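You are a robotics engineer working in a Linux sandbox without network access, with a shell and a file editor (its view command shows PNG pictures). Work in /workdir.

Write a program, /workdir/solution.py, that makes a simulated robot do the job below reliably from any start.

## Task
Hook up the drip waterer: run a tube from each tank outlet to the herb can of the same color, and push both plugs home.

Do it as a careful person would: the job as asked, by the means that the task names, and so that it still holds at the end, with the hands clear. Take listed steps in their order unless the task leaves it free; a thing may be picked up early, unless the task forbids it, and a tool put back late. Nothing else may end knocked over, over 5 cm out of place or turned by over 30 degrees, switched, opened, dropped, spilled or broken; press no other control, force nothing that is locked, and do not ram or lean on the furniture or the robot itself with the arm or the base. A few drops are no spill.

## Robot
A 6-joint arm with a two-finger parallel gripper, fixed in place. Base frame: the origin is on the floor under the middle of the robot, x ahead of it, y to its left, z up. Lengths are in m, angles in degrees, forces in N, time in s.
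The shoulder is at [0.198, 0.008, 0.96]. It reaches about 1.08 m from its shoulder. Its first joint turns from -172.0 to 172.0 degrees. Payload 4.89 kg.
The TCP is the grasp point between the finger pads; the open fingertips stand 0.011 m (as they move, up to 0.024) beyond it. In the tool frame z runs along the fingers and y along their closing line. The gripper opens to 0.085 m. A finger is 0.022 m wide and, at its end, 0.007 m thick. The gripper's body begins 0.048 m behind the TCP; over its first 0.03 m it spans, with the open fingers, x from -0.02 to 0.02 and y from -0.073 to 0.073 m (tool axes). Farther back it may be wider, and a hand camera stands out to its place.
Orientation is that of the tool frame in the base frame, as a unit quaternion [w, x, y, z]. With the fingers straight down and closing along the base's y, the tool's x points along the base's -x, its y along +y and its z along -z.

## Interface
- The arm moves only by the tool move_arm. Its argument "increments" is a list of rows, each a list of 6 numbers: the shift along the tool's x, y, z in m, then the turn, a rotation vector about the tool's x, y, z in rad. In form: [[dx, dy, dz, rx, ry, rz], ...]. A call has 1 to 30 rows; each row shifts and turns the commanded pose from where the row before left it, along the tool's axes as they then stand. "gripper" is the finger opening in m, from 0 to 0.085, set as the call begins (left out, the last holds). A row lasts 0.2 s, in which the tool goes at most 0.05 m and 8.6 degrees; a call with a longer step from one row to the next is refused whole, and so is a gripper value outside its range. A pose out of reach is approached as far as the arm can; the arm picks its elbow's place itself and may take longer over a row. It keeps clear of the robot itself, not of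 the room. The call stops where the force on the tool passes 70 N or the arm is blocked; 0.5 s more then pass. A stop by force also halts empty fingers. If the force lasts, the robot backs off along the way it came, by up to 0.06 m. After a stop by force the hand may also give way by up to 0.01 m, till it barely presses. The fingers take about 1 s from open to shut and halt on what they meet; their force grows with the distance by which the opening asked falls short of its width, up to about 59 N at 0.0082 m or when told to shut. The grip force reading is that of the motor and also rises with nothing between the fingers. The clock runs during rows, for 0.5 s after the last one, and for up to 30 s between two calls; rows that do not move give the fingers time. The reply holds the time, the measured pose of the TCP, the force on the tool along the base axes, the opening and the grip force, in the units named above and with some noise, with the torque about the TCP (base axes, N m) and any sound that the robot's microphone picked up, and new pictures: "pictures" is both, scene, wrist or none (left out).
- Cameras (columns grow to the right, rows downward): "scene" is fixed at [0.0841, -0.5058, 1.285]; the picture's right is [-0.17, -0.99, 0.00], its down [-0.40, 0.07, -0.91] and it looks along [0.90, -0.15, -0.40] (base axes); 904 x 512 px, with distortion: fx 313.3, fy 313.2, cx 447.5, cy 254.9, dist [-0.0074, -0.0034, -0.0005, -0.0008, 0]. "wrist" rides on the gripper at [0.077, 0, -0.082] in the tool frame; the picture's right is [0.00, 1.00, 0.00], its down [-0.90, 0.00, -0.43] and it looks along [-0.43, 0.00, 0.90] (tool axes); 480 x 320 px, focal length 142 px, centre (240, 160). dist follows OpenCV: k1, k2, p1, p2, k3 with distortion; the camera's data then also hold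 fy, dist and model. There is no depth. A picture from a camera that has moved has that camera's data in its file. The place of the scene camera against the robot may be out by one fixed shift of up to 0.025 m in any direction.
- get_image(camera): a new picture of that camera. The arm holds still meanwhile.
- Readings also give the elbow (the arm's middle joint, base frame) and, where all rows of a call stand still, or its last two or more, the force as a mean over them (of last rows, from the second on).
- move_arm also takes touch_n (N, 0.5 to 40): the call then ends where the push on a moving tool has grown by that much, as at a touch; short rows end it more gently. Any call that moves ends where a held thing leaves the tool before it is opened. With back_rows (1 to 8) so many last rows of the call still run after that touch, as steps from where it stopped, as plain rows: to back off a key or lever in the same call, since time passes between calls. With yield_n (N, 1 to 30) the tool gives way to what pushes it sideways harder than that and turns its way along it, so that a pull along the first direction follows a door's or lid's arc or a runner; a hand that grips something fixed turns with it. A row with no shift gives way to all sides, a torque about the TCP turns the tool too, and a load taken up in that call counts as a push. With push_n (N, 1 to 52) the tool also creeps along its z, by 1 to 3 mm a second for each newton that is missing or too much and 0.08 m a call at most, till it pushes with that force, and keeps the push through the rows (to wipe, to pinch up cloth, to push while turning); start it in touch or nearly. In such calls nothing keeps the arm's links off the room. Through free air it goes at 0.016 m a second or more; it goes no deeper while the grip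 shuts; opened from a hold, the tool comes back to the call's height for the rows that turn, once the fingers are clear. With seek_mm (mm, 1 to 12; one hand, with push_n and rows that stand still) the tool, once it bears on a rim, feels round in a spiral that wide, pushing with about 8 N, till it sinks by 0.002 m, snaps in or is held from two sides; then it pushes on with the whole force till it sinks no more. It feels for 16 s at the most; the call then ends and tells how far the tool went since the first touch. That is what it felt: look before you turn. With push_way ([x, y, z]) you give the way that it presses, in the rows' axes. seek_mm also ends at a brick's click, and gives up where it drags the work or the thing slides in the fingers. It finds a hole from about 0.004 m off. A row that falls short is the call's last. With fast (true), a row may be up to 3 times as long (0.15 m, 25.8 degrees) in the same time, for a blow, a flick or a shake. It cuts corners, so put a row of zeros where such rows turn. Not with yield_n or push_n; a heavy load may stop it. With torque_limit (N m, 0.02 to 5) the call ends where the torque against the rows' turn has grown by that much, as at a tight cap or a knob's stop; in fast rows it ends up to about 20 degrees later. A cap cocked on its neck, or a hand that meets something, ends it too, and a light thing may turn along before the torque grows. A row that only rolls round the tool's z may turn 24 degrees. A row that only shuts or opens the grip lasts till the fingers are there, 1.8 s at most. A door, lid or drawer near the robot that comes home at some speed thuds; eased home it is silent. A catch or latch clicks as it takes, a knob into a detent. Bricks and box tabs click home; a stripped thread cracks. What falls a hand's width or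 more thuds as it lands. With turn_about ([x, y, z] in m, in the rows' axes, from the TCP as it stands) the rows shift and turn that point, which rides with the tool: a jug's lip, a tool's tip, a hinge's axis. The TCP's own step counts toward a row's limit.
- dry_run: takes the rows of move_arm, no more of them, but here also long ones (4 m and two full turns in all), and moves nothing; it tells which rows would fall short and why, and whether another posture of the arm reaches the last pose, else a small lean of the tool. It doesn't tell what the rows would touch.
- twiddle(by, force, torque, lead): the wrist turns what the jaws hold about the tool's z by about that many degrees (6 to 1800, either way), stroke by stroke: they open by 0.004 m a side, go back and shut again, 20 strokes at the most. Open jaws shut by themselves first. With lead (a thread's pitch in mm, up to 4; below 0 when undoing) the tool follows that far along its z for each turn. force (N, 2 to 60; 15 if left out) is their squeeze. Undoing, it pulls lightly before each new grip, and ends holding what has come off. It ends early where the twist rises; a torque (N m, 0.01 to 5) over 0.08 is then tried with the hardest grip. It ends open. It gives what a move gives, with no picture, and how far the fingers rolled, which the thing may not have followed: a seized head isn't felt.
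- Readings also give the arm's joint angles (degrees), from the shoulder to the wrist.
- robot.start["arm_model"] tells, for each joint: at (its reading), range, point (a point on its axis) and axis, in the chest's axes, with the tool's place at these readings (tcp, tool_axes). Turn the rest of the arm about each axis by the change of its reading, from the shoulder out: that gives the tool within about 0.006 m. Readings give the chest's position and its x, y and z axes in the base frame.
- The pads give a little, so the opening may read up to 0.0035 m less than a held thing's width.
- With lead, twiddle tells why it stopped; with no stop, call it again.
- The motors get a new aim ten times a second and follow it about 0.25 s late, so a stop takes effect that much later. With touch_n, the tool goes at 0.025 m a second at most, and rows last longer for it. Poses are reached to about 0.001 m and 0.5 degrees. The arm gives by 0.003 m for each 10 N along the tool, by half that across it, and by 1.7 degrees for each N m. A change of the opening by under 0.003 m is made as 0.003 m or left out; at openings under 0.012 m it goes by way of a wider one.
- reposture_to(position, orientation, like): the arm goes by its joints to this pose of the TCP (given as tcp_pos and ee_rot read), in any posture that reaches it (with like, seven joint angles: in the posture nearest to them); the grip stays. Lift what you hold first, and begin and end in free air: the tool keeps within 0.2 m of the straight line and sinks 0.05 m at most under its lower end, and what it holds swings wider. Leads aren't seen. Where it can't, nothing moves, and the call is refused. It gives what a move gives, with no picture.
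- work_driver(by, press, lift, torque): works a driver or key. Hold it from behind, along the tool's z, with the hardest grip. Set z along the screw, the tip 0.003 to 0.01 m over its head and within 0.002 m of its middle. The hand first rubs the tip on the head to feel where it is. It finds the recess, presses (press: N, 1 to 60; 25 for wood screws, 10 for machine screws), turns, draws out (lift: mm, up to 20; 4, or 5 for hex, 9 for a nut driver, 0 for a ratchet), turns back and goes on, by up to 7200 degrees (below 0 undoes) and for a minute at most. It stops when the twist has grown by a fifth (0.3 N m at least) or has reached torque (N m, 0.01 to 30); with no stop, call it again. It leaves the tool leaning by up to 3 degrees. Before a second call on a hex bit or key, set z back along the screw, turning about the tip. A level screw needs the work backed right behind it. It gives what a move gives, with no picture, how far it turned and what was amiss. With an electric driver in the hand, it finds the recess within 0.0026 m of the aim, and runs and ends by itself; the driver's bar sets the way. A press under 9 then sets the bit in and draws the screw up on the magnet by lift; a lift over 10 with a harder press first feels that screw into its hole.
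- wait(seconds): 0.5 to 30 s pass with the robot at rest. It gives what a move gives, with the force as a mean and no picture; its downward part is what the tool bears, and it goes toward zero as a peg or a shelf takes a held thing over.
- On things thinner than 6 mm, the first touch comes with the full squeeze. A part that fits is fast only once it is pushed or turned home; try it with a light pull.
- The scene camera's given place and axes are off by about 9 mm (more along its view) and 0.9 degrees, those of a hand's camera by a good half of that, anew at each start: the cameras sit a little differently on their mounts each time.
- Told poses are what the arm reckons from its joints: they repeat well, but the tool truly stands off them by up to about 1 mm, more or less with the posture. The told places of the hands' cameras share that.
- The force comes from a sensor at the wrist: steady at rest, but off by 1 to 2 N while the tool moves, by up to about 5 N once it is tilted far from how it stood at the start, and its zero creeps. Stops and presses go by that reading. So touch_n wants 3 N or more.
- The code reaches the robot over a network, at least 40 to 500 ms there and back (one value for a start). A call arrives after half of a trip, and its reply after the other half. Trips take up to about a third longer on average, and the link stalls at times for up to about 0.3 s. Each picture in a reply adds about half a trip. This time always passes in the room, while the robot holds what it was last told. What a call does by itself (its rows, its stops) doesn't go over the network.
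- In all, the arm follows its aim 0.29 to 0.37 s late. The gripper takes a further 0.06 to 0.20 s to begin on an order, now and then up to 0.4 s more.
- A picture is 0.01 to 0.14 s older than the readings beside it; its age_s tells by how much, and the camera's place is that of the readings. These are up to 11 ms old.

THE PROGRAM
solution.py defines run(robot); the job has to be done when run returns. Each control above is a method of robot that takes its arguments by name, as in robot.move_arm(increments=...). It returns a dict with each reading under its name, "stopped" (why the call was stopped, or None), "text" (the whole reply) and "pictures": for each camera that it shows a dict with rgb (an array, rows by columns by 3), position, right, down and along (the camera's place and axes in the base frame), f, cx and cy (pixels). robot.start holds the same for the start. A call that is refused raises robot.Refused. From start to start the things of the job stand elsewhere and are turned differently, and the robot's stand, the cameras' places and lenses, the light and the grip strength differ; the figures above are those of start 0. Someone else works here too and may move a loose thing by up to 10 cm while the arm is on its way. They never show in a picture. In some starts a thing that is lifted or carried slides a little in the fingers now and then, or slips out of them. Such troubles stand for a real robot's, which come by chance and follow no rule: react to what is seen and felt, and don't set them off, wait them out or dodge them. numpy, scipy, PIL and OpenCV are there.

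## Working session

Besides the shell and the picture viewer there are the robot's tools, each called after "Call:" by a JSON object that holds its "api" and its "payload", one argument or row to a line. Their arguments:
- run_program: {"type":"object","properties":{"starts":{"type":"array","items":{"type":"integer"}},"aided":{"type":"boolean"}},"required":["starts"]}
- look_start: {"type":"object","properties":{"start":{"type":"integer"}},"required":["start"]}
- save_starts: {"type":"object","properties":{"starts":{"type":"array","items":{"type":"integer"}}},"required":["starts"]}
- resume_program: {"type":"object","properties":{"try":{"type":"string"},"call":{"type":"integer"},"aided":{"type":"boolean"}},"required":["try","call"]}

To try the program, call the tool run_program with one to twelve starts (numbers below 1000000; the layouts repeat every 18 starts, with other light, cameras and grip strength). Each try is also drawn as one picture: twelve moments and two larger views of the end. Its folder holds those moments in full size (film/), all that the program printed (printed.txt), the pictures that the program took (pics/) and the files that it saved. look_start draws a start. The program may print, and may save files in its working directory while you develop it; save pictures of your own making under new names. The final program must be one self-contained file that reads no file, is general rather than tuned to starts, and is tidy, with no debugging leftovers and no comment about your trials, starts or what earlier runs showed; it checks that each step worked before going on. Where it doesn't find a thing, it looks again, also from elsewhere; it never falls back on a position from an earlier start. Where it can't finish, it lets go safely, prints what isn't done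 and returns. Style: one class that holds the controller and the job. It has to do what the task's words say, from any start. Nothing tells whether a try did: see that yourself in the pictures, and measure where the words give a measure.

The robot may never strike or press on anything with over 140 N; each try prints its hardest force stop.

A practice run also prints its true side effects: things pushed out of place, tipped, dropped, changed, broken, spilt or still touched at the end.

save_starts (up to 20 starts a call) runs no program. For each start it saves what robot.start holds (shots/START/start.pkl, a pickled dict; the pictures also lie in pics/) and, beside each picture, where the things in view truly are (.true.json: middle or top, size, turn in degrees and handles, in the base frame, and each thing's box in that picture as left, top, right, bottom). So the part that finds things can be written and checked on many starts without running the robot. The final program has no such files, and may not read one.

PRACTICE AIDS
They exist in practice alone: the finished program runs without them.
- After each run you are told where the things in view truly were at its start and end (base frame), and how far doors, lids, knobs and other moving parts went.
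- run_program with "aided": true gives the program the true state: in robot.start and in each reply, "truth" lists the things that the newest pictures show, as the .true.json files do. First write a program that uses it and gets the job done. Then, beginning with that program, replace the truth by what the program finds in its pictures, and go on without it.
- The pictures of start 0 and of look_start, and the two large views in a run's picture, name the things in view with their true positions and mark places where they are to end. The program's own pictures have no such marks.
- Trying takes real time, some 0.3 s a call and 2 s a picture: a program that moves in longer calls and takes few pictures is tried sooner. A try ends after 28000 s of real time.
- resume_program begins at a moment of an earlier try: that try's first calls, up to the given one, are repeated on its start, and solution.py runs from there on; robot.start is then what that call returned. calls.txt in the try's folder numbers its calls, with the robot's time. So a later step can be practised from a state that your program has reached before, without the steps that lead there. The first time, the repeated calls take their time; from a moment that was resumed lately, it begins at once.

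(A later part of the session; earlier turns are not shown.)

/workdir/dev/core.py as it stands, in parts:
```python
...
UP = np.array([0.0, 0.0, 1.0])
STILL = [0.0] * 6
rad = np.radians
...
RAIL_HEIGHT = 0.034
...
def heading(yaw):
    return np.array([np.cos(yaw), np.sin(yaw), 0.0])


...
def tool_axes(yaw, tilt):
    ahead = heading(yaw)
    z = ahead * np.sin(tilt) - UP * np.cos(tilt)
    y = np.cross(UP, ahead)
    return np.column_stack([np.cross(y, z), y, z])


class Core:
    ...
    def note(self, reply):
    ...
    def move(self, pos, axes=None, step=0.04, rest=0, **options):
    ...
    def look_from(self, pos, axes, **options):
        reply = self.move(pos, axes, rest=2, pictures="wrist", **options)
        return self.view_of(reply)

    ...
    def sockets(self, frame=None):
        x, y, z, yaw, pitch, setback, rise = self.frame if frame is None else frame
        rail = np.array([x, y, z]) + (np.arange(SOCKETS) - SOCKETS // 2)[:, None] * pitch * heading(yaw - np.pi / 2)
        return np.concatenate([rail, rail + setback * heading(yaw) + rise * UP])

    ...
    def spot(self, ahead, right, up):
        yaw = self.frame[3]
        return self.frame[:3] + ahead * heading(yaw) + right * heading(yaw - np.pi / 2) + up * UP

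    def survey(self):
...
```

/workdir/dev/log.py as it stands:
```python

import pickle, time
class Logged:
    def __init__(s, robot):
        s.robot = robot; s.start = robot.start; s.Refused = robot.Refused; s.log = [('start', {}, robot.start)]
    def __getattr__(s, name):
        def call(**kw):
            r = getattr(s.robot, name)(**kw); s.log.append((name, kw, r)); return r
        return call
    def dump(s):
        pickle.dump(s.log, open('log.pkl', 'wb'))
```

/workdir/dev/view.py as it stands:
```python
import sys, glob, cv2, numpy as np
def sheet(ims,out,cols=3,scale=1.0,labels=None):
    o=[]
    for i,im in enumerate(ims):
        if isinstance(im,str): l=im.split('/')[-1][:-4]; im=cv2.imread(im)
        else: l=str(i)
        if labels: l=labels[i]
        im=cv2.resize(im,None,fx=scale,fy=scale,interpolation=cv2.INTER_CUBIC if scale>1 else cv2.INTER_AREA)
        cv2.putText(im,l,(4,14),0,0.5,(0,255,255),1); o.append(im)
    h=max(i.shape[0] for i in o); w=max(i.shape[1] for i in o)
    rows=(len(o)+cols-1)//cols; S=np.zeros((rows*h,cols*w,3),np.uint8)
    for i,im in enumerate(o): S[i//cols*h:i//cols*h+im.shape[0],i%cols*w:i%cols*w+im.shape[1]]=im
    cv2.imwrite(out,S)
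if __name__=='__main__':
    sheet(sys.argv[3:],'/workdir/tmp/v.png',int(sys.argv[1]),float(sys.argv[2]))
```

```bash
cd /workdir; cat $(ls -d runs/* | tail -1)/out.txt; ls $(ls -d runs/* | tail -1)/pics | grep png | tr '\n' ' '
```

```text
above 30.9 [-0.1 -0.3 81.1] [0.4, -0.5, 0.1] [0.07, 0.05, 0.01] 0.0348 0.0 None ['mean force:[0.42, 0.07, 0.32]']
near 32.6 [ 0.8 -0.5 24.2] [0.2, 0.0, 0.6] [0.01, 0.03, 0.02] 0.0348 0.1 None ['mean force:[0.57, -0.09, 0.43]']
at 34.5 [0.  0.5 0.8] [0.4, -0.4, 0.7] [0.04, 0.07, 0.04] 0.0348 0.1 None ['mean force:[0.54, -0.38, 0.68]']
grip 37.4 [0.  0.4 0.9] [0.6, -0.3, 0.5] [0.02, 0.08, 0.02] 0.0148 72.6 None ['mean force:[0.5, -0.28, 0.49]']
lift 39.1 [ 0.1  0.2 39.5] [0.1, -0.3, 0.1] [0.05, 0.02, 0.03] 0.0148 72.3 None ['mean force:[-0.16, -0.44, 0.12]']
front 40.6 [-20.4   0.    0.2] [0.0, -0.5, 0.3] [0.06, 0.01, 0.03] 0.0148 72.0 None ['mean force:[0.16, -0.51, 0.27]']
front2 42.4 [-4.4  0.1 -0. ] [-0.1, -0.4, 0.3] [0.05, 0.0, 0.04] 0.0148 72.4 None ['mean force:[0.03, -0.41, 0.19]']
push0 43.9 [-2.4 -0.3 -0. ] [-0.1, -0.3, 0.1] [0.03, 0.0, 0.02] 0.0148 73.1 None ['mean force:[-0.18, -0.43, 0.18]']
push1 45.3 [-1.5 -0.4 -0.1] [-0.1, -0.5, 0.5] [0.06, 0.01, 0.04] 0.0148 72.8 None ['mean force:[-0.15, -0.45, 0.3]']
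push2 46.7 [ 0.4 -0.5  1. ] [-0.8, -0.7, 2.5] [0.04, -0.05, 0.01] 0.0148 72.3 None ['mean force:[-1.66, -0.65, 1.85]']
push3 48.1 [ 0.8 -0.3  1. ] [-3.2, -2.8, 3.3] [-0.01, -0.05, -0.05] 0.0148 72.9 None ['mean force:[-2.85, -2.66, 3.17]']
push4 49.6 [ 1.7 -0.3  1. ] [-4.8, -3.0, 3.9] [0.0, 0.01, -0.05] 0.0148 72.7 None ['mean force:[-4.71, -3.16, 3.77]']
push5 51.1 [ 2.6 -0.5  0.8] [-7.1, -2.9, 4.6] [0.0, 0.03, -0.05] 0.0148 73.1 None ['mean force:[-7.07, -2.95, 4.58]']
push6 52.5 [ 4.1 -0.5  1.1] [-5.9, -3.0, 4.6] [0.01, 0.01, -0.04] 0.0148 72.8 None ['mean force:[-5.89, -2.8, 4.46]']
push7 53.9 [ 4.7 -0.6  1.2] [-8.2, -2.9, 5.2] [-0.01, 0.05, -0.04] 0.0148 72.3 None ['mean force:[-8.14, -2.9, 5.19]']
push8 55.4 [ 5.1 -0.6  1.3] [-10.8, -2.8, 5.7] [0.02, 0.06, -0.04] 0.0148 72.9 None ['mean force:[-10.53, -2.66, 5.65]']
push9 56.8 [ 5.7 -0.5  1.1] [-13.6, -2.5, 6.2] [0.01, 0.12, -0.03] 0.0148 72.6 None ['mean force:[-13.5, -2.57, 6.09]']
push10 58.3 [ 6.3 -0.5  1.3] [-16.9, -2.4, 6.3] [0.0, 0.17, -0.03] 0.0148 72.5 None ['mean force:[-16.79, -2.54, 6.37]']
push11 59.8 [ 6.9 -0.4  1.4] [-20.4, -2.6, 8.3] [0.01, 0.2, -0.03] 0.0148 72.7 None ['mean force:[-20.27, -2.53, 8.46]']
push12 61.2 [10.7 -0.5  1.3] [-15.1, -1.8, 6.9] [0.02, 0.16, -0.01] 0.0148 72.4 None ['mean force:[-15.22, -1.92, 7.03]', 'heard:snap']
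push13 62.6 [11.2 -0.5  1.4] [-17.9, -2.6, 8.1] [0.04, 0.26, -0.01] 0.0148 72.8 None ['mean force:[-17.72, -2.44, 7.94]']
push14 64.0 [11.2 -0.3  1.5] [-21.4, -2.4, 8.9] [0.03, 0.32, 0.0] 0.0148 72.4 None ['mean force:[-21.38, -2.44, 8.95]']
push15 65.5 [11.3 -0.3  1.6] [-25.0, -5.1, 9.6] [-0.02, 0.35, 0.01] 0.0148 73.4 None ['mean force:[-24.74, -4.7, 9.64]']
hold 66.8 [11.3 -0.3  1.6] [-24.9, -4.8, 9.7] [-0.06, 0.36, 0.0] 0.0148 73.2 None ['mean force:[-24.94, -4.97, 9.7]']
back0 68.2 [11.3 -0.3  1.5] [-21.4, -2.3, 9.0] [-0.01, 0.37, -0.01] 0.0148 72.9 None ['mean force:[-21.31, -2.59, 9.02]']
back1 69.6 [11.2 -0.3  1.5] [-15.6, -2.4, 7.6] [-0.01, 0.36, -0.01] 0.0148 72.6 None ['mean force:[-15.71, -2.49, 7.86]']
back2 71.1 [11.1 -0.3  1.4] [-13.0, -2.8, 7.1] [0.02, 0.31, -0.01] 0.0148 72.7 None ['mean force:[-13.04, -2.72, 7.12]']
back3 72.5 [11.  -0.3  1.3] [-10.5, -2.8, 6.3] [0.0, 0.23, -0.03] 0.0148 72.4 None ['mean force:[-10.41, -2.87, 6.4]']
open 75.0 [11.  -0.3  1.4] [0.1, -0.4, 0.4] [0.06, 0.03, 0.02] 0.0352 0.2 None ['mean force:[0.04, -0.46, 0.54]']
off 76.9 [ 2.7  0.  39.2] [0.6, -0.3, 0.2] [0.05, 0.07, 0.03] 0.0352 0.0 None ['mean force:[0.24, -0.25, 0.1]']
[([0.743, 0.353, 0.747], -62.0, 90), ([0.762, 0.317, 0.747], -62.0, 90), ([0.72, 0.187, 0.774], -90.0, 91), ([0.708, 0.156, 0.747], -88.0, 90), ([0.672, 0.112, 0.747], -91.0, 90), ([0.671, 0.072, 0.747], -91.0, 90), ([0.701, 0.0, 0.747], -85.0, 90), ([0.704, -0.04, 0.747], -85.0, 90), ([0.671, -0.084, 0.747], -94.0, 90), ([0.668, -0.124, 0.747], -94.0, 90)] [0.73139748 0.18769878 0.77340956]
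[([0.743, 0.353, 0.747], -62.0), ([0.762, 0.317, 0.747], -62.0), ([0.72, 0.187, 0.774], -90.0), ([0.708, 0.156, 0.747], -88.0), ([0.672, 0.112, 0.747], -91.0), ([0.671, 0.072, 0.747], -91.0), ([0.701, 0.0, 0.747], -85.0), ([0.704, -0.04, 0.747], -85.0), ([0.671, -0.084, 0.747], -94.0), ([0.668, -0.124, 0.747], -94.0)]
above 81.4 [-1.1 -0.5 79.6] [0.1, -0.6, 0.4] [0.08, 0.04, 0.02] 0.0352 0.1 None ['mean force:[1.0, -0.27, 0.6]']
near 83.1 [ 1.  -0.1 27.1] [-1.1, -1.8, 5.9] [0.23, 0.05, 0.07] 0.0352 0.1 None ['mean force:[-0.62, -1.63, 4.68]']
at 85.0 [-0.8 -2.2 -1.4] [-1.2, -5.6, 3.1] [0.11, 0.07, 0.04] 0.0348 0.1 None ['mean force:[-7.62, -5.5, 22.43]']
grip 87.9 [-0.8  0.3 -0.9] [-0.1, -0.1, 3.5] [0.06, 0.1, 0.02] 0.0148 73.1 None ['mean force:[-0.16, -1.0, 3.38]']
lift 89.8 [-0.5  0.3 38.8] [-3.1, -0.8, -1.1] [0.1, 0.13, 0.03] 0.0148 72.7 None ['mean force:[-3.14, -0.7, -0.9]']
front 94.4 [-19.6  -0.8   0.2] [0.1, -0.7, 0.1] [0.11, 0.02, 0.04] 0.0148 73.1 None ['mean force:[0.58, -0.43, 0.16]']
front2 96.1 [-4.5 -0.1  0. ] [0.1, -0.1, 0.4] [0.01, 0.04, 0.02] 0.0148 72.4 None ['mean force:[0.21, -0.23, 0.35]']
push0 97.6 [-2.4 -0.5  0.1] [-0.1, -0.2, 0.4] [0.02, 0.01, 0.03] 0.0148 73.0 None ['mean force:[0.03, -0.19, 0.31]']
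push1 99.0 [-1.4  0.5  0.1] [0.0, -0.3, 0.2] [0.03, 0.01, 0.02] 0.0148 72.9 None ['mean force:[0.01, -0.31, 0.23]']
push2 100.5 [ 0.3 -0.4 -0.5] [-2.3, -2.2, -1.0] [0.03, 0.13, -0.02] 0.0148 72.5 None ['mean force:[-1.76, -2.21, -1.11]']
push3 101.9 [ 1.  -0.4 -0.5] [-3.9, -2.5, -0.9] [0.02, 0.21, -0.03] 0.0148 73.3 None ['mean force:[-3.66, -2.48, -1.11]']
push4 103.3 [ 1.3 -0.3 -0.4] [-4.8, -2.7, -0.8] [0.03, 0.21, -0.03] 0.0148 73.0 None ['mean force:[-4.73, -2.66, -1.03]']
push5 104.8 [ 2.5 -0.1 -0.4] [-7.0, -2.7, -0.6] [0.06, 0.25, -0.03] 0.0148 72.9 None ['mean force:[-6.82, -2.63, -0.63]']
push6 106.3 [ 4.  -0.3 -0.6] [-7.9, -2.5, -0.8] [0.07, 0.23, -0.03] 0.0148 72.5 None ['mean force:[-7.72, -2.34, -0.95]']
push7 107.7 [ 4.7 -0.4 -0.1] [-11.2, -2.2, -0.8] [0.03, 0.28, -0.03] 0.0148 72.8 None ['mean force:[-11.0, -2.27, -0.67]']
push8 109.1 [ 5.2 -0.4 -0.1] [-14.8, -1.9, 1.5] [0.02, 0.29, -0.02] 0.0148 73.1 None ['mean force:[-14.59, -2.1, 1.25]']
push9 110.6 [ 5.5 -0.4 -0.1] [-17.3, -2.1, 1.6] [0.04, 0.32, -0.02] 0.0148 72.9 None ['mean force:[-16.73, -2.11, 1.53]']
push10 112.1 [ 7.5 -0.5 -0.3] [-16.8, -1.7, 2.0] [0.04, 0.31, 0.0] 0.0148 73.1 None ['mean force:[-18.45, -1.72, 2.1]']
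push11 113.5 [ 7.6 -0.5 -0.2] [-20.3, -2.0, 2.7] [0.05, 0.3, 0.0] 0.0148 72.3 None ['mean force:[-20.13, -1.94, 2.73]']
push12 114.9 [10.  -0.3 -0.3] [-17.3, -1.6, 2.6] [0.04, 0.27, 0.0] 0.0148 72.6 None ['mean force:[-19.58, -1.6, 2.68]', 'heard:snap']
push13 116.4 [10.3 -0.3 -0.3] [-20.0, -2.1, 2.9] [0.07, 0.34, 0.01] 0.0148 73.7 None ['mean force:[-19.88, -1.83, 2.84]']
push14 117.8 [10.4 -0.8 -0.3] [-26.3, -1.4, 3.2] [0.01, 0.3, 0.01] 0.0148 72.7 None ['mean force:[-25.82, -1.62, 3.36]']
push15 119.3 [10.4 -0.8 -0.2] [-30.6, -1.4, 3.5] [0.04, 0.31, 0.03] 0.0148 72.2 None ['mean force:[-30.42, -1.46, 3.53]']
hold 120.5 [10.4 -0.8 -0.2] [-30.5, -1.6, 3.4] [0.05, 0.31, 0.03] 0.0148 73.3 None ['mean force:[-30.49, -1.44, 3.55]']
back0 122.0 [10.4 -0.8 -0.3] [-27.0, -1.6, 3.2] [0.04, 0.34, 0.02] 0.0148 72.0 None ['mean force:[-27.15, -1.59, 3.3]']
back1 123.4 [10.4 -0.7 -0.3] [-20.1, -1.8, 2.7] [0.03, 0.35, 0.0] 0.0148 72.3 None ['mean force:[-20.62, -1.81, 2.81]']
back2 124.8 [10.4 -0.7 -0.4] [-17.1, -2.1, 2.5] [0.03, 0.26, 0.0] 0.0148 72.7 None ['mean force:[-16.98, -2.04, 2.45]']
back3 126.2 [10.3 -0.7 -0.5] [-10.2, -2.4, 1.7] [0.02, 0.22, 0.02] 0.0148 72.5 None ['mean force:[-10.39, -2.48, 1.76]']
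open 128.7 [10.3 -0.7 -0.5] [0.1, -0.4, 0.2] [0.05, 0.02, 0.03] 0.0352 0.1 None ['mean force:[0.1, -0.57, 0.38]']
off 130.7 [ 3.  -0.1 39.6] [0.5, -0.6, -0.2] [0.08, 0.05, 0.02] 0.0352 0.1 None ['mean force:[0.3, -0.68, 0.01]']
[([0.743, 0.353, 0.747], -62.0, 90), ([0.762, 0.317, 0.747], -62.0, 90), ([0.715, 0.187, 0.773], -90.0, 91), ([0.82, 0.059, 0.898], -90.0, 90), ([0.672, 0.112, 0.747], -91.0, 90), ([0.671, 0.072, 0.747], -91.0, 90), ([0.701, 0.0, 0.747], -85.0, 90), ([0.704, -0.04, 0.747], -85.0, 90), ([0.671, -0.084, 0.747], -94.0, 90), ([0.668, -0.124, 0.747], -94.0, 90)] [0.83115921 0.05969097 0.89744207]
000_scene.png 000_wrist.png 001_wrist.png 002_wrist.png 003_wrist.png 005_wrist.png 006_wrist.png 007_wrist.png 009_wrist.png 010_wrist.png 012_wrist.png 013_wrist.png 014_wrist.png 016_wrist.png 018_wrist.png 019_wrist.png 020_wrist.png 022_wrist.png 023_wrist.png 024_wrist.png 030_wrist.png 037_wrist.png 043_wrist.png 052_scene.png 052_wrist.png 053_scene.png 053_wrist.png 054_wrist.png 055_wrist.png 056_wrist.png 058_wrist.png 059_wrist.png 060_wrist.png 063_wrist.png 064_wrist.png 071_wrist.png 077_wrist.png 083_wrist.png 091_scene.png 091_wrist.png 092_scene.png 092_wrist.png 093_scene.png 093_wrist.png 094_scene.png 094_wrist.png 
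```

```bash
cd /workdir/runs/006_start11/pics; python3 /workdir/dev/view.py 4 1.0 018_wrist.png 020_wrist.png 022_wrist.png 023_wrist.png 024_wrist.png 043_wrist.png 053_wrist.png 054_wrist.png 056_wrist.png 058_wrist.png 060_wrist.png 063_wrist.png 083_wrist.png 092_wrist.png 093_wrist.png 094_wrist.png; cp /workdir/tmp/v.png /workdir/tmp/v2.png; python3 -c "
import cv2,numpy as np
cv2.imwrite('/workdir/tmp/v.png',cv2.resize(np.hstack([cv2.imread(f)[80:420,420:760] for f in ('091_scene.png','093_scene.png')]),None,fx=2.2,fy=2.2,interpolation=cv2.INTER_CUBIC))"
```

```text
(no output)
```

View /workdir/tmp/v2.png

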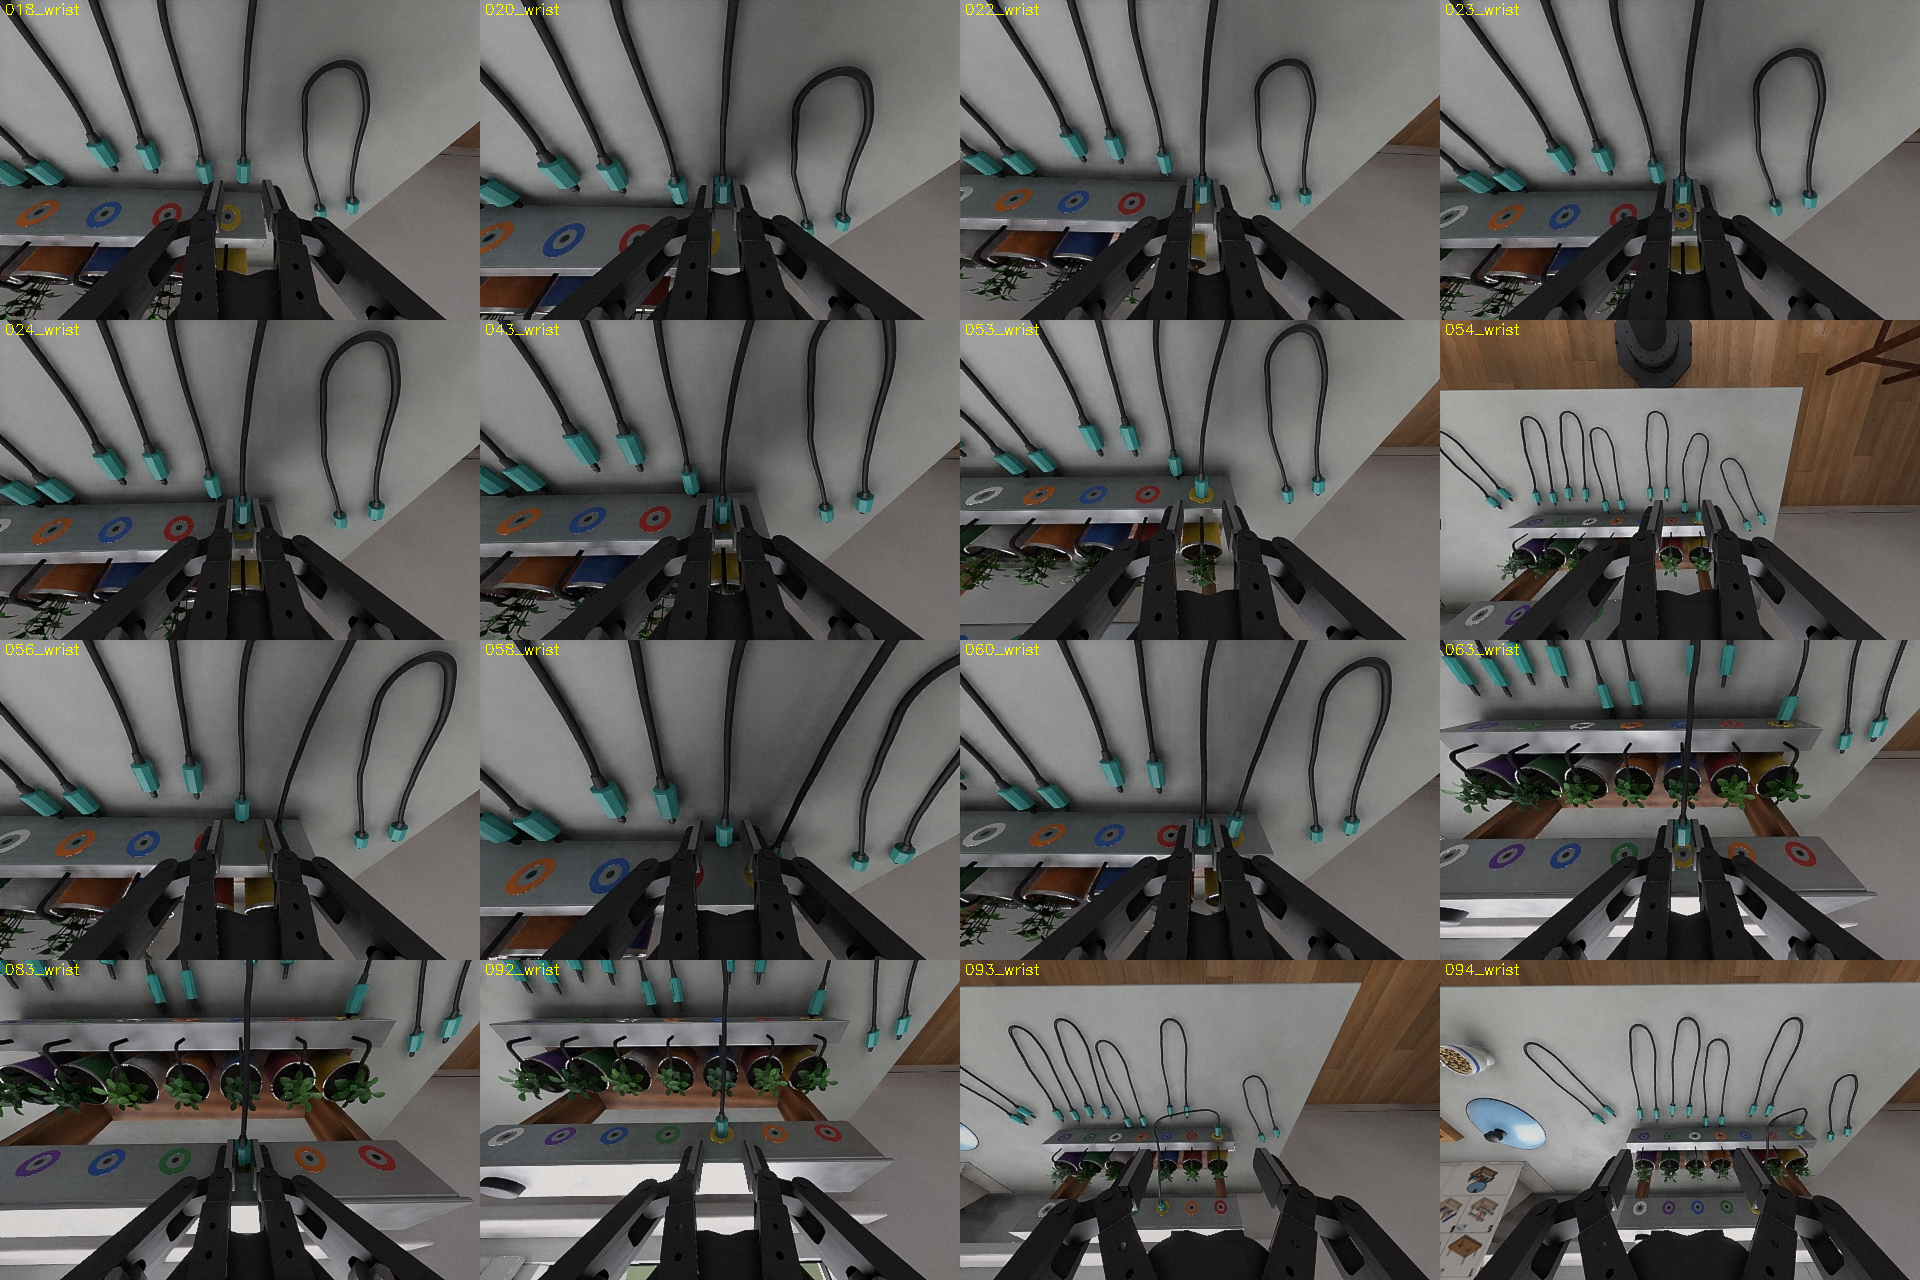

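View /workdir/runs/006_start11/film.png

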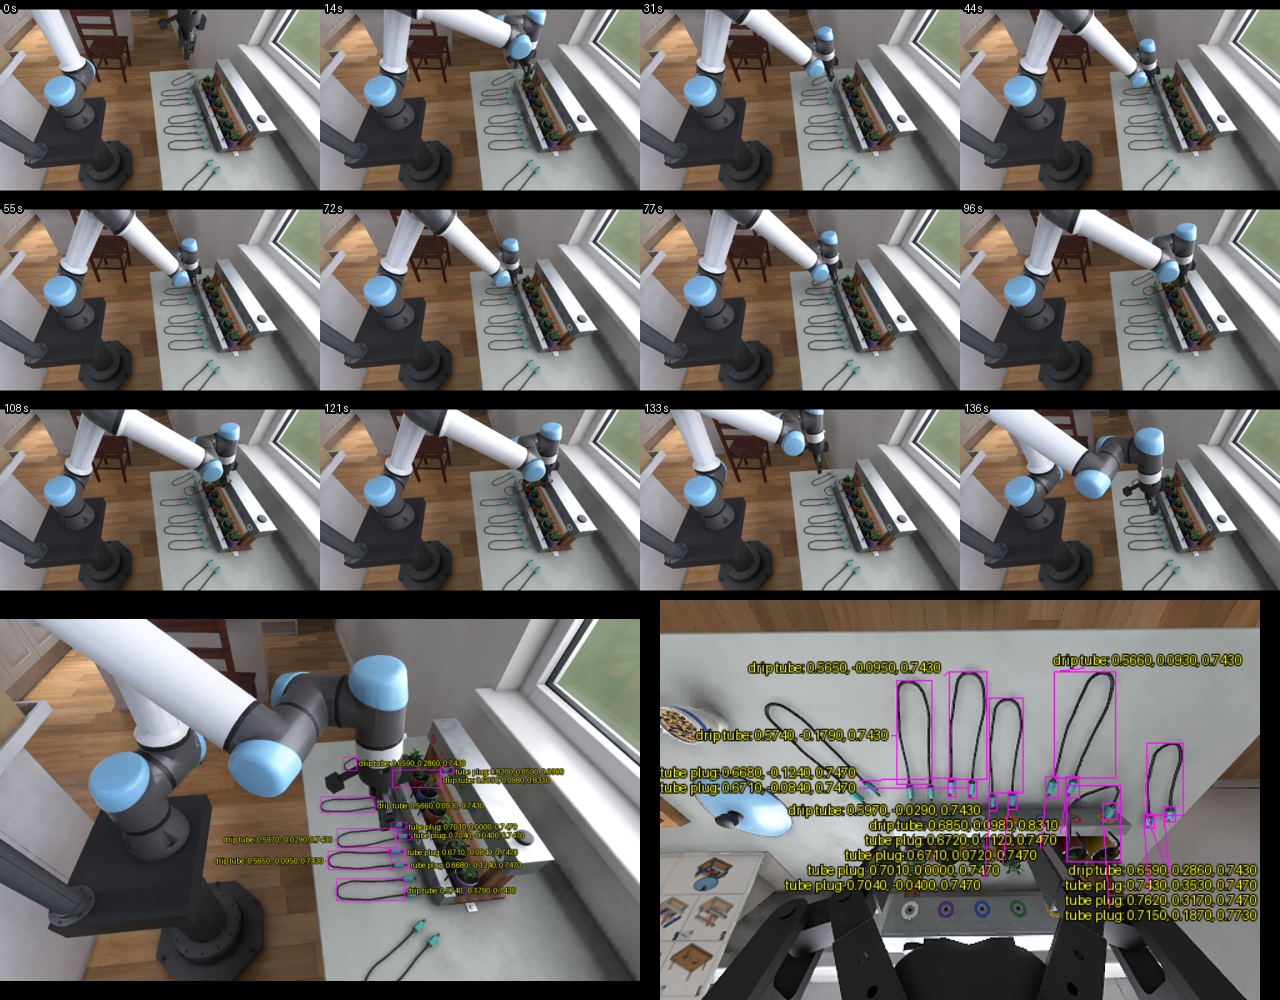

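```bash
cd /workdir
cat > dev/e4.py <<'E'
def run(robot):
    L=Logged(robot); c=Core(L); out=open('out.txt','w')
    def P(*a): print(*a,file=out,flush=True)
    def tr(tag):
        T=c.reply['truth']; P(tag,c.reply['clock'],np.round(c.pos,3),c.reply['force'],c.gap,c.reply.get('heard'),c.reply['stopped'],[(t['centre'],t.get('yaw'),t.get('tilt')) for t in T[6:9]],len(T))
    def T(i): return c.reply['truth'][i]
    try:
        c.frame=np.array([.7314,-.0043,.7734,0,.064,.0997,.124]); S=c.sockets(); tilt=rad(30); f=heading(0)
        def pick(i):
            t=T(i); plug=np.array(t['centre']); plug[2]=0.7475; py=rad(t['yaw']+90); A=tool_axes(py,tilt)
            tcp=plug-0.001*heading(py)-A[:,2]*0.0225
            c.move(tcp+0.08*UP,A,gripper=0.03); c.look_from(tcp+0.025*UP,A); c.look_from(tcp,A,step=0.01); tr('at')
            c.note(L.move_arm(increments=[STILL]*4,gripper=0.0,pictures='wrist')); tr('grip')
            c.move(tcp+0.027*UP,A,step=0.02,rest=1); tr('lift')
        def plug_to(p,tag,yaw=0,step=0.015,**kw):
            B=tool_axes(yaw,tilt); c.move(np.array(p)-0.001*heading(yaw)-B[:,2]*0.0225,B,step=step,rest=2,**kw); tr(tag)
        c.look_from(np.array([0.62,0.1,1.0]),tool_axes(0,0)); tr('start')
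        pick(7)
        h=0.774
        for tag,p in [('back',[.62,.112,h]),('back',[.57,.112,h]),('fwd',[.62,.112,h]),('fwd',[.67,.112,h]),('left',[.67,.16,h+.01]),('left',[.67,.21,h+.01]),('right',[.67,.16,h+.01]),('right',[.67,.112,h+.01]),
                      ('up',[.62,.112,h+.06]),('up',[.62,.112,h+.12]),('up',[.62,.112,h+.2]),('up',[.62,.112,h+.3]),('down',[.62,.112,h+.15]),('down',[.62,.112,h])]:
            plug_to(p,tag,pictures='both' if tag in('up','down') else 'wrist')
        plug_to(S[1]-0.03*f,'front',pictures='wrist')
        plug_to(S[1]+0.001*f,'in',step=0.003,pictures='wrist')
        c.move(c.pos-0.011*f,step=0.004,rest=1); tr('relax')
        c.note(L.move_arm(increments=[STILL]*3,gripper=0.03)); tr('open')
        c.move(c.pos+0.05*UP,step=0.02); c.look_from(np.array([0.62,0.1,0.9]),tool_axes(0,0)); tr('look')
        pick(8)
        for p in ([.57,.07,.76],[.57,.07,.7485]): plug_to(p,'park',pictures='wrist')
        c.note(L.move_arm(increments=[STILL]*3,gripper=0.03)); tr('open')
        c.move(c.pos+0.05*UP,step=0.02); c.move(np.array([0.6,0.1,0.95]),tool_axes(0,0),rest=2,pictures='both'); tr('look')
        c.note(L.wait(seconds=10)); tr('wait')
    finally: L.dump()
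E
cat dev/core.py dev/log.py dev/e4.py > solution.py
```

```text
(no output)
```

Call:
{"api": "run_program", "payload": {
  "starts": [11],
  "aided": true
}}

```text
start 11: the program ran to its end; ended at 90 s after 37 calls; force stops 0; side effects: none; picture: runs/007_start11/film.png
truly, at the start (base frame, m): drip tube middle [0.659, 0.286, 0.743]; tube plug middle [0.743, 0.353, 0.747], turned -62.0 degrees; tube plug middle [0.762, 0.317, 0.747], turned -62.0 degrees; drip tube middle [0.583, 0.174, 0.743]; tube plug middle [0.687, 0.201, 0.747], turned -86.0 degrees; tube plug middle [0.69, 0.162, 0.747], turned -86.0 degrees; drip tube middle [0.566, 0.093, 0.743]; tube plug middle [0.672, 0.112, 0.747], turned -91.0 degrees; tube plug middle [0.671, 0.072, 0.747], turned -91.0 degrees; drip tube middle [0.597, -0.029, 0.743]; tube plug middle [0.701, 0.0, 0.747], turned -85.0 degrees; tube plug middle [0.704, -0.04, 0.747], turned -85.0 degrees; drip tube middle [0.565, -0.095, 0.743]; tube plug middle [0.671, -0.084, 0.747], turned -94.0 degrees; tube plug middle [0.668, -0.124, 0.747], turned -94.0 degrees; drip tube middle [0.574, -0.179, 0.743]
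truly, at the end (base frame, m): drip tube middle [0.659, 0.286, 0.743]; tube plug middle [0.743, 0.353, 0.747], turned -62.0 degrees; tube plug middle [0.762, 0.317, 0.747], turned -62.0 degrees; drip tube middle [0.588, 0.203, 0.743]; tube plug middle [0.693, 0.201, 0.748], turned -102.0 degrees; tube plug middle [0.69, 0.162, 0.748], turned -102.0 degrees; drip tube middle [0.591, 0.153, 0.752]; tube plug middle [0.72, 0.123, 0.774], turned -90.0 degrees; tube plug middle [0.572, 0.04, 0.748], turned -160.0 degrees; drip tube middle [0.591, -0.028, 0.743]; tube plug middle [0.69, 0.007, 0.748], turned -85.0 degrees; tube plug middle [0.702, -0.038, 0.748], turned -86.0 degrees; drip tube middle [0.565, -0.1, 0.743]; tube plug middle [0.671, -0.084, 0.748], turned -92.0 degrees; tube plug middle [0.669, -0.124, 0.748], turned -93.0 degrees; drip tube middle [0.574, -0.179, 0.743]
```

```bash
cd /workdir; R=$(ls -d runs/* | tail -1); cat $R/out.txt; python3 dev/view.py 5 0.78 $R/pics/0[0-9][0-9]_wrist.png
```

```text
start 2.2 [0.62 0.1  1.  ] [-0.2, -0.2, 0.3] 0.0851 None None [([0.566, 0.093, 0.743], None, None), ([0.672, 0.112, 0.747], -91.0, 90), ([0.671, 0.072, 0.747], -91.0, 90)] 16
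at 7.4 [0.66  0.113 0.767] [0.2, -0.4, 0.9] 0.03 None None [([0.566, 0.093, 0.743], None, None), ([0.672, 0.112, 0.747], -91.0, 90), ([0.671, 0.072, 0.747], -91.0, 90)] 16
grip 9.7 [0.66  0.113 0.767] [0.5, -0.2, 1.5] 0.0148 None None [([0.566, 0.093, 0.743], None, None), ([0.672, 0.112, 0.747], -91.0, 90), ([0.671, 0.072, 0.747], -91.0, 90)] 16
lift 11.2 [0.66  0.111 0.794] [0.4, -0.4, -0.2] 0.0148 None None [([0.567, 0.093, 0.75], None, None), ([0.672, 0.111, 0.774], -91.0, 90), ([0.671, 0.071, 0.748], -91.0, 90)] 16
back 13.3 [0.608 0.113 0.794] [0.9, -0.4, 0.4] 0.0148 None None [([0.524, 0.083, 0.75], None, None), ([0.619, 0.112, 0.774], -90.0, 90), ([0.637, 0.075, 0.748], -84.0, 90)] 16
back 15.4 [0.558 0.112 0.793] [0.6, -0.7, 0.0] 0.0148 None None [([0.48, 0.075, 0.748], None, None), ([0.57, 0.112, 0.774], -90.0, 90), ([0.595, 0.077, 0.748], -80.0, 90)] 16
fwd 17.5 [0.607 0.112 0.794] [0.2, -0.4, 0.3] 0.0148 None None [([0.509, 0.097, 0.75], None, None), ([0.618, 0.111, 0.774], -90.0, 90), ([0.609, 0.072, 0.748], -89.0, 90)] 16
fwd 19.6 [0.658 0.112 0.793] [0.1, -0.3, 0.2] 0.0148 None None [([0.558, 0.102, 0.75], None, None), ([0.67, 0.112, 0.773], -90.0, 90), ([0.651, 0.054, 0.748], -101.0, 90)] 16
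left 21.7 [0.657 0.159 0.803] [0.3, -0.7, 0.1] 0.0148 None None [([0.56, 0.124, 0.753], None, None), ([0.669, 0.159, 0.784], -90.0, 90), ([0.653, 0.053, 0.748], -111.0, 90)] 16
left 24.0 [0.658 0.21  0.803] [0.4, -1.0, 0.2] 0.0148 None None [([0.565, 0.153, 0.753], None, None), ([0.669, 0.21, 0.783], -90.0, 90), ([0.653, 0.055, 0.748], -124.0, 90)] 16
right 26.1 [0.658 0.16  0.804] [0.2, -0.3, 0.2] 0.0148 None None [([0.562, 0.134, 0.753], None, None), ([0.669, 0.16, 0.784], -90.0, 90), ([0.652, 0.057, 0.748], -121.0, 90)] 16
right 28.2 [0.658 0.112 0.803] [0.2, -0.1, 0.4] 0.0148 None None [([0.562, 0.115, 0.754], None, None), ([0.67, 0.112, 0.784], -89.0, 90), ([0.651, 0.057, 0.748], -113.0, 90)] 16
up 30.5 [0.608 0.112 0.854] [0.5, -0.5, 0.1] 0.0148 None None [([0.532, 0.092, 0.77], None, None), ([0.62, 0.112, 0.834], -90.0, 89), ([0.645, 0.055, 0.748], -98.0, 90)] 16
up 32.7 [0.608 0.112 0.913] [0.5, -0.2, 0.2] 0.0148 None None [([0.537, 0.095, 0.808], None, None), ([0.619, 0.112, 0.894], -90.0, 90), ([0.646, 0.051, 0.749], -111.0, 81)] 16
up 35.3 [0.607 0.112 0.994] [0.2, -0.3, -0.2] 0.0148 None None [([0.519, 0.117, 0.872], None, None), ([0.618, 0.112, 0.974], -90.0, 90), ([0.583, 0.066, 0.751], 170.0, 64)] 16
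up 38.1 [0.608 0.112 1.093] [0.1, -0.5, -0.2] 0.0148 None None [([0.536, 0.125, 0.94], None, None), ([0.619, 0.112, 1.073], -90.0, 90), ([0.534, 0.098, 0.762], 116.0, 5)] 16
down 41.5 [0.607 0.112 0.944] [0.2, -0.6, 0.7] 0.0148 None None [([0.51, 0.08, 0.832], None, None), ([0.619, 0.112, 0.924], -90.0, 90), ([0.514, -0.054, 0.751], 165.0, 64)] 16
down 45.1 [0.606 0.112 0.794] [0.5, -0.6, 0.7] 0.0148 None None [([0.49, 0.084, 0.75], None, None), ([0.618, 0.111, 0.774], -90.0, 90), ([0.515, -0.048, 0.748], -155.0, 90)] 16
front 47.7 [0.689 0.124 0.793] [-0.1, -0.6, 0.4] 0.0148 None None [([0.548, 0.093, 0.75], None, None), ([0.701, 0.124, 0.773], -90.0, 90), ([0.515, -0.048, 0.748], -155.0, 90)] 16
in 51.2 [0.709 0.123 0.794] [-36.8, -1.5, 7.6] 0.0148 snap None [([0.562, 0.092, 0.751], None, None), ([0.719, 0.123, 0.774], -90.0, 89), ([0.515, -0.048, 0.748], -155.0, 90)] 16
relax 52.9 [0.708 0.123 0.794] [-4.3, -0.6, 1.5] 0.0148 None None [([0.562, 0.092, 0.75], None, None), ([0.72, 0.123, 0.774], -90.0, 90), ([0.515, -0.048, 0.748], -155.0, 90)] 16
open 55.2 [0.708 0.124 0.794] [0.1, -0.4, 0.3] 0.0304 None None [([0.562, 0.092, 0.75], None, None), ([0.72, 0.123, 0.774], -90.0, 90), ([0.515, -0.048, 0.748], -155.0, 90)] 16
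look 58.6 [0.62 0.1  0.9 ] [0.3, -0.4, 0.1] 0.0304 None None [([0.562, 0.092, 0.75], None, None), ([0.72, 0.123, 0.774], -90.0, 90), ([0.515, -0.048, 0.748], -155.0, 90)] 16
at 64.9 [ 0.51  -0.037  0.768] [-0.6, -1.6, 1.0] 0.0304 None None [([0.569, 0.095, 0.75], None, None), ([0.512, -0.048, 0.748], 171.0, 90), ([0.597, -0.031, 0.743], None, None)] 16
grip 67.4 [ 0.51  -0.037  0.768] [0.5, -1.5, 2.6] 0.0148 None None [([0.56, 0.093, 0.751], None, None), ([0.514, -0.044, 0.75], -155.0, 88), ([0.59, -0.024, 0.743], None, None)] 16
lift 68.9 [ 0.51  -0.038  0.794] [-0.2, -1.6, 0.2] 0.0148 None None [([0.56, 0.091, 0.758], None, None), ([0.513, -0.045, 0.775], -155.0, 88), ([0.591, -0.028, 0.743], None, None)] 16
park 71.9 [0.558 0.07  0.78 ] [0.2, -1.0, 0.2] 0.0148 None None [([0.565, 0.133, 0.754], None, None), ([0.566, 0.07, 0.761], -90.0, 88), ([0.591, -0.028, 0.743], None, None)] 16
park 73.4 [0.558 0.07  0.768] [0.5, -0.7, 0.9] 0.0148 None None [([0.565, 0.133, 0.751], None, None), ([0.566, 0.07, 0.75], -90.0, 88), ([0.591, -0.028, 0.743], None, None)] 16
open 75.3 [0.558 0.07  0.769] [0.1, -1.0, 2.2] 0.03 None None [([0.587, 0.16, 0.752], None, None), ([0.573, 0.064, 0.747], -137.0, 90), ([0.591, -0.028, 0.743], None, None)] 16
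look 78.8 [0.6   0.1   0.951] [-0.3, -0.4, 0.2] 0.03 None None [([0.591, 0.153, 0.752], None, None), ([0.72, 0.123, 0.774], -90.0, 90), ([0.572, 0.04, 0.748], -160.0, 90)] 16
wait 89.6 [0.6  0.1  0.95] [-0.3, -0.2, 0.2] 0.03 None None [([0.591, 0.153, 0.752], None, None), ([0.72, 0.123, 0.774], -90.0, 90), ([0.572, 0.04, 0.748], -160.0, 90)] 16
```

View /workdir/tmp/v.png

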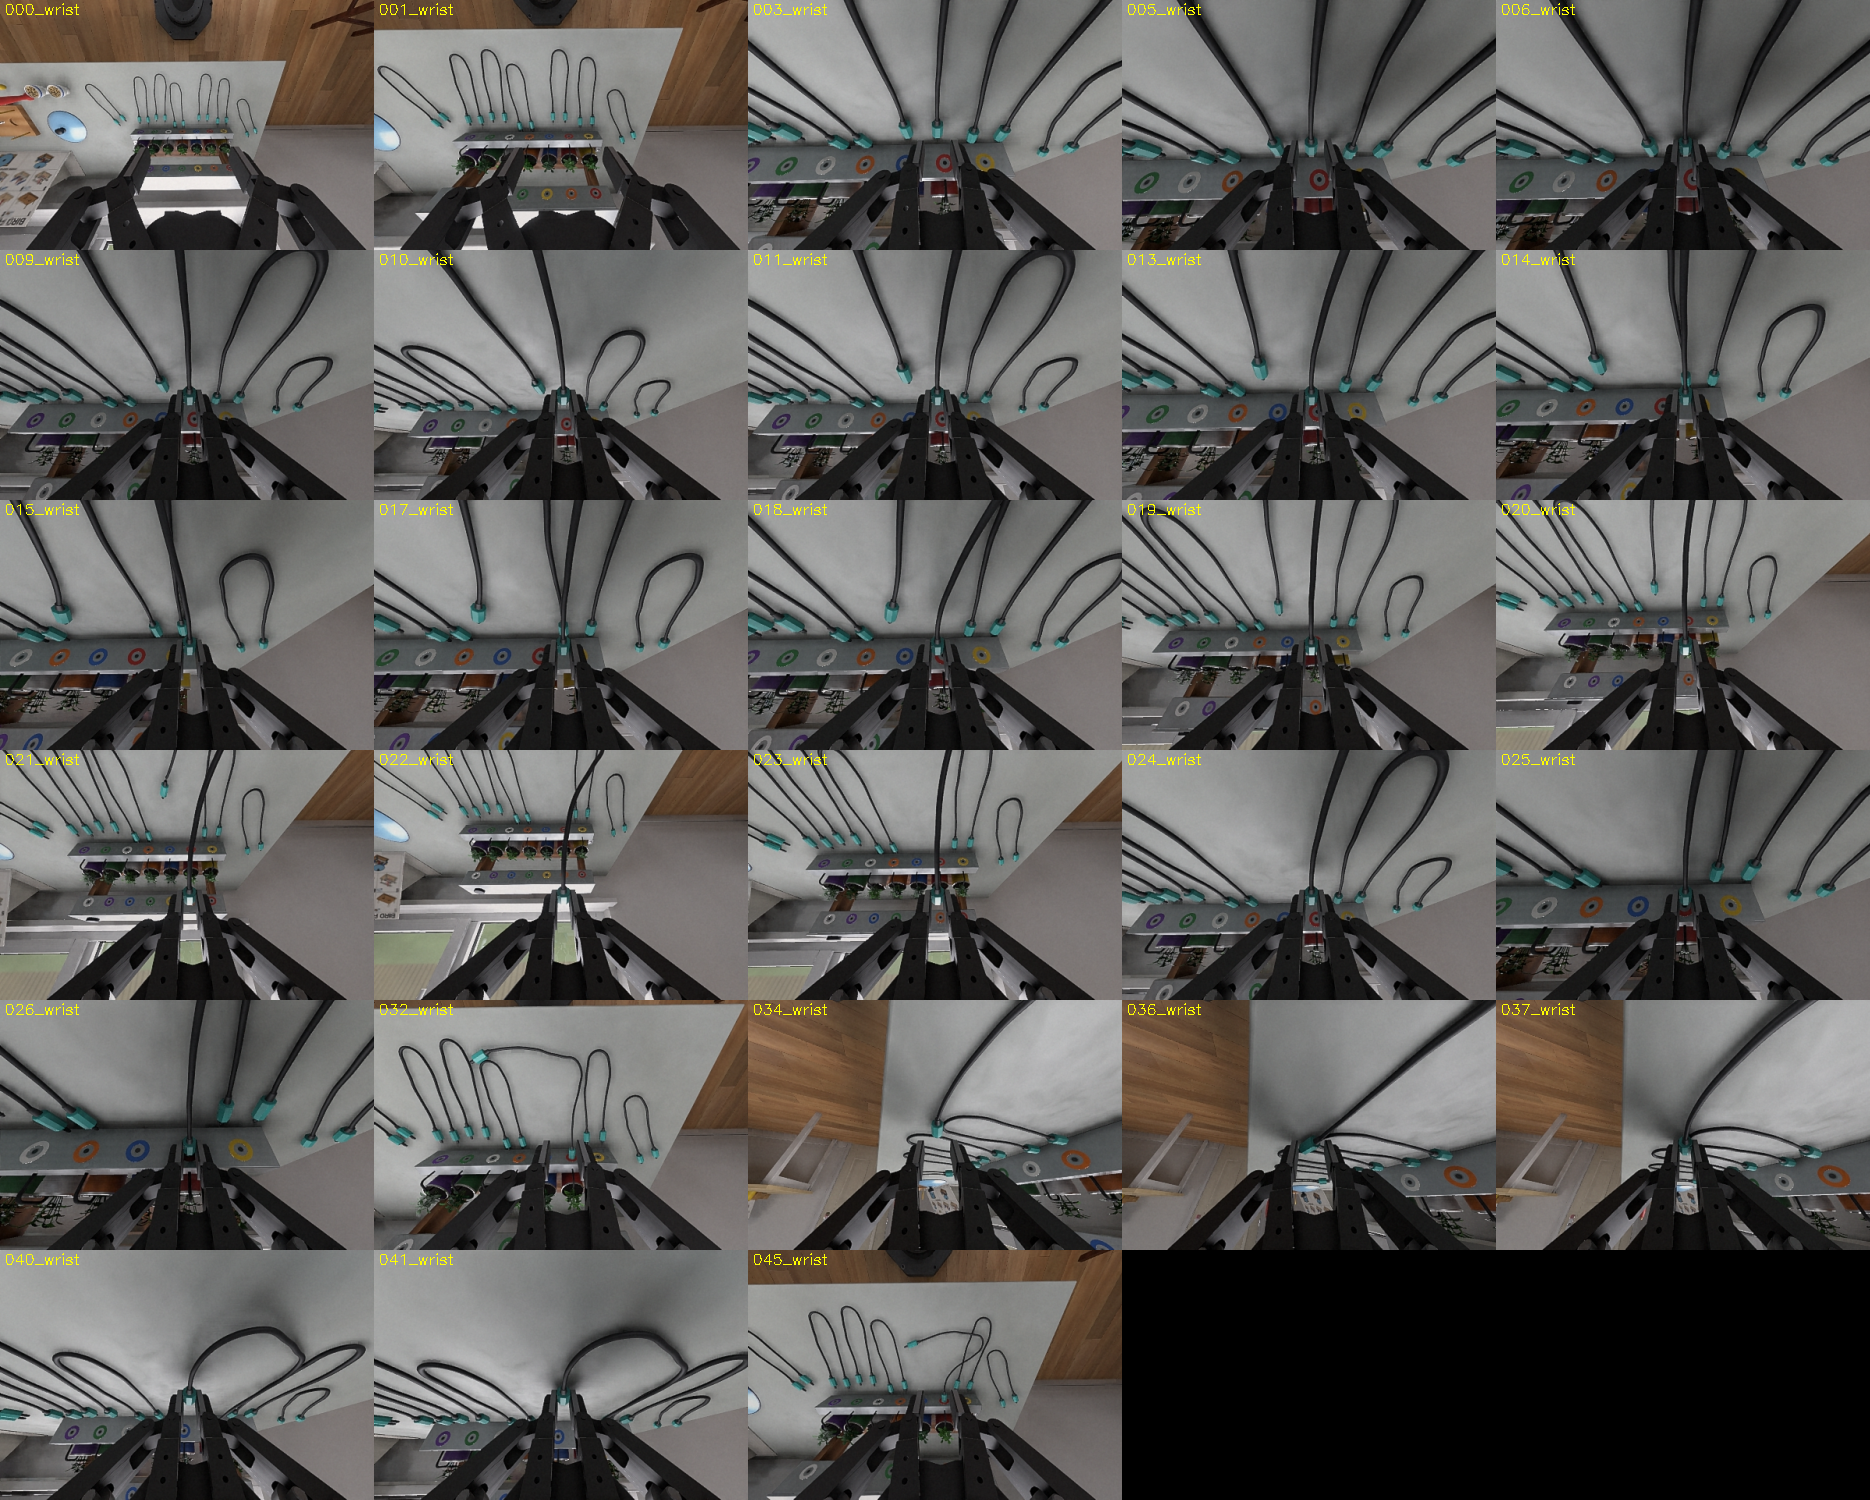

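```bash
cd /workdir
sed -i 's/^\(\s*\)print(\("level"\|"row"\|"adjust"\)/\1self.say(\2/' dev/core.py; cat >> dev/core.py <<'E'

    def say(self, *words):
        print(*words, file=open("out.txt", "a"))
E
cat > dev/e5.py <<'E'
def run(robot):
    L=Logged(robot); c=Core(L)
    try:
        c.survey()
        A=tool_axes(c.frame[3],rad(10))
        c.move(c.spot(-0.15,0,0.14),A)
        for r in (-0.24,-0.08,0.08,0.24):
            c.look_from(c.spot(-0.15,r,0.14),A)
        c.move(c.spot(-0.1,0,0.25),tool_axes(c.frame[3],rad(-10)),rest=2,pictures='wrist')
        c.say([r['stopped'] for n,k,r in L.log if r['stopped']])
        pickle.dump((c.mount,c.frame),open('cal.pkl','wb'))
    finally: L.dump()
E
cat dev/core.py dev/log.py dev/e5.py > solution.py
```

```text
(no output)
```

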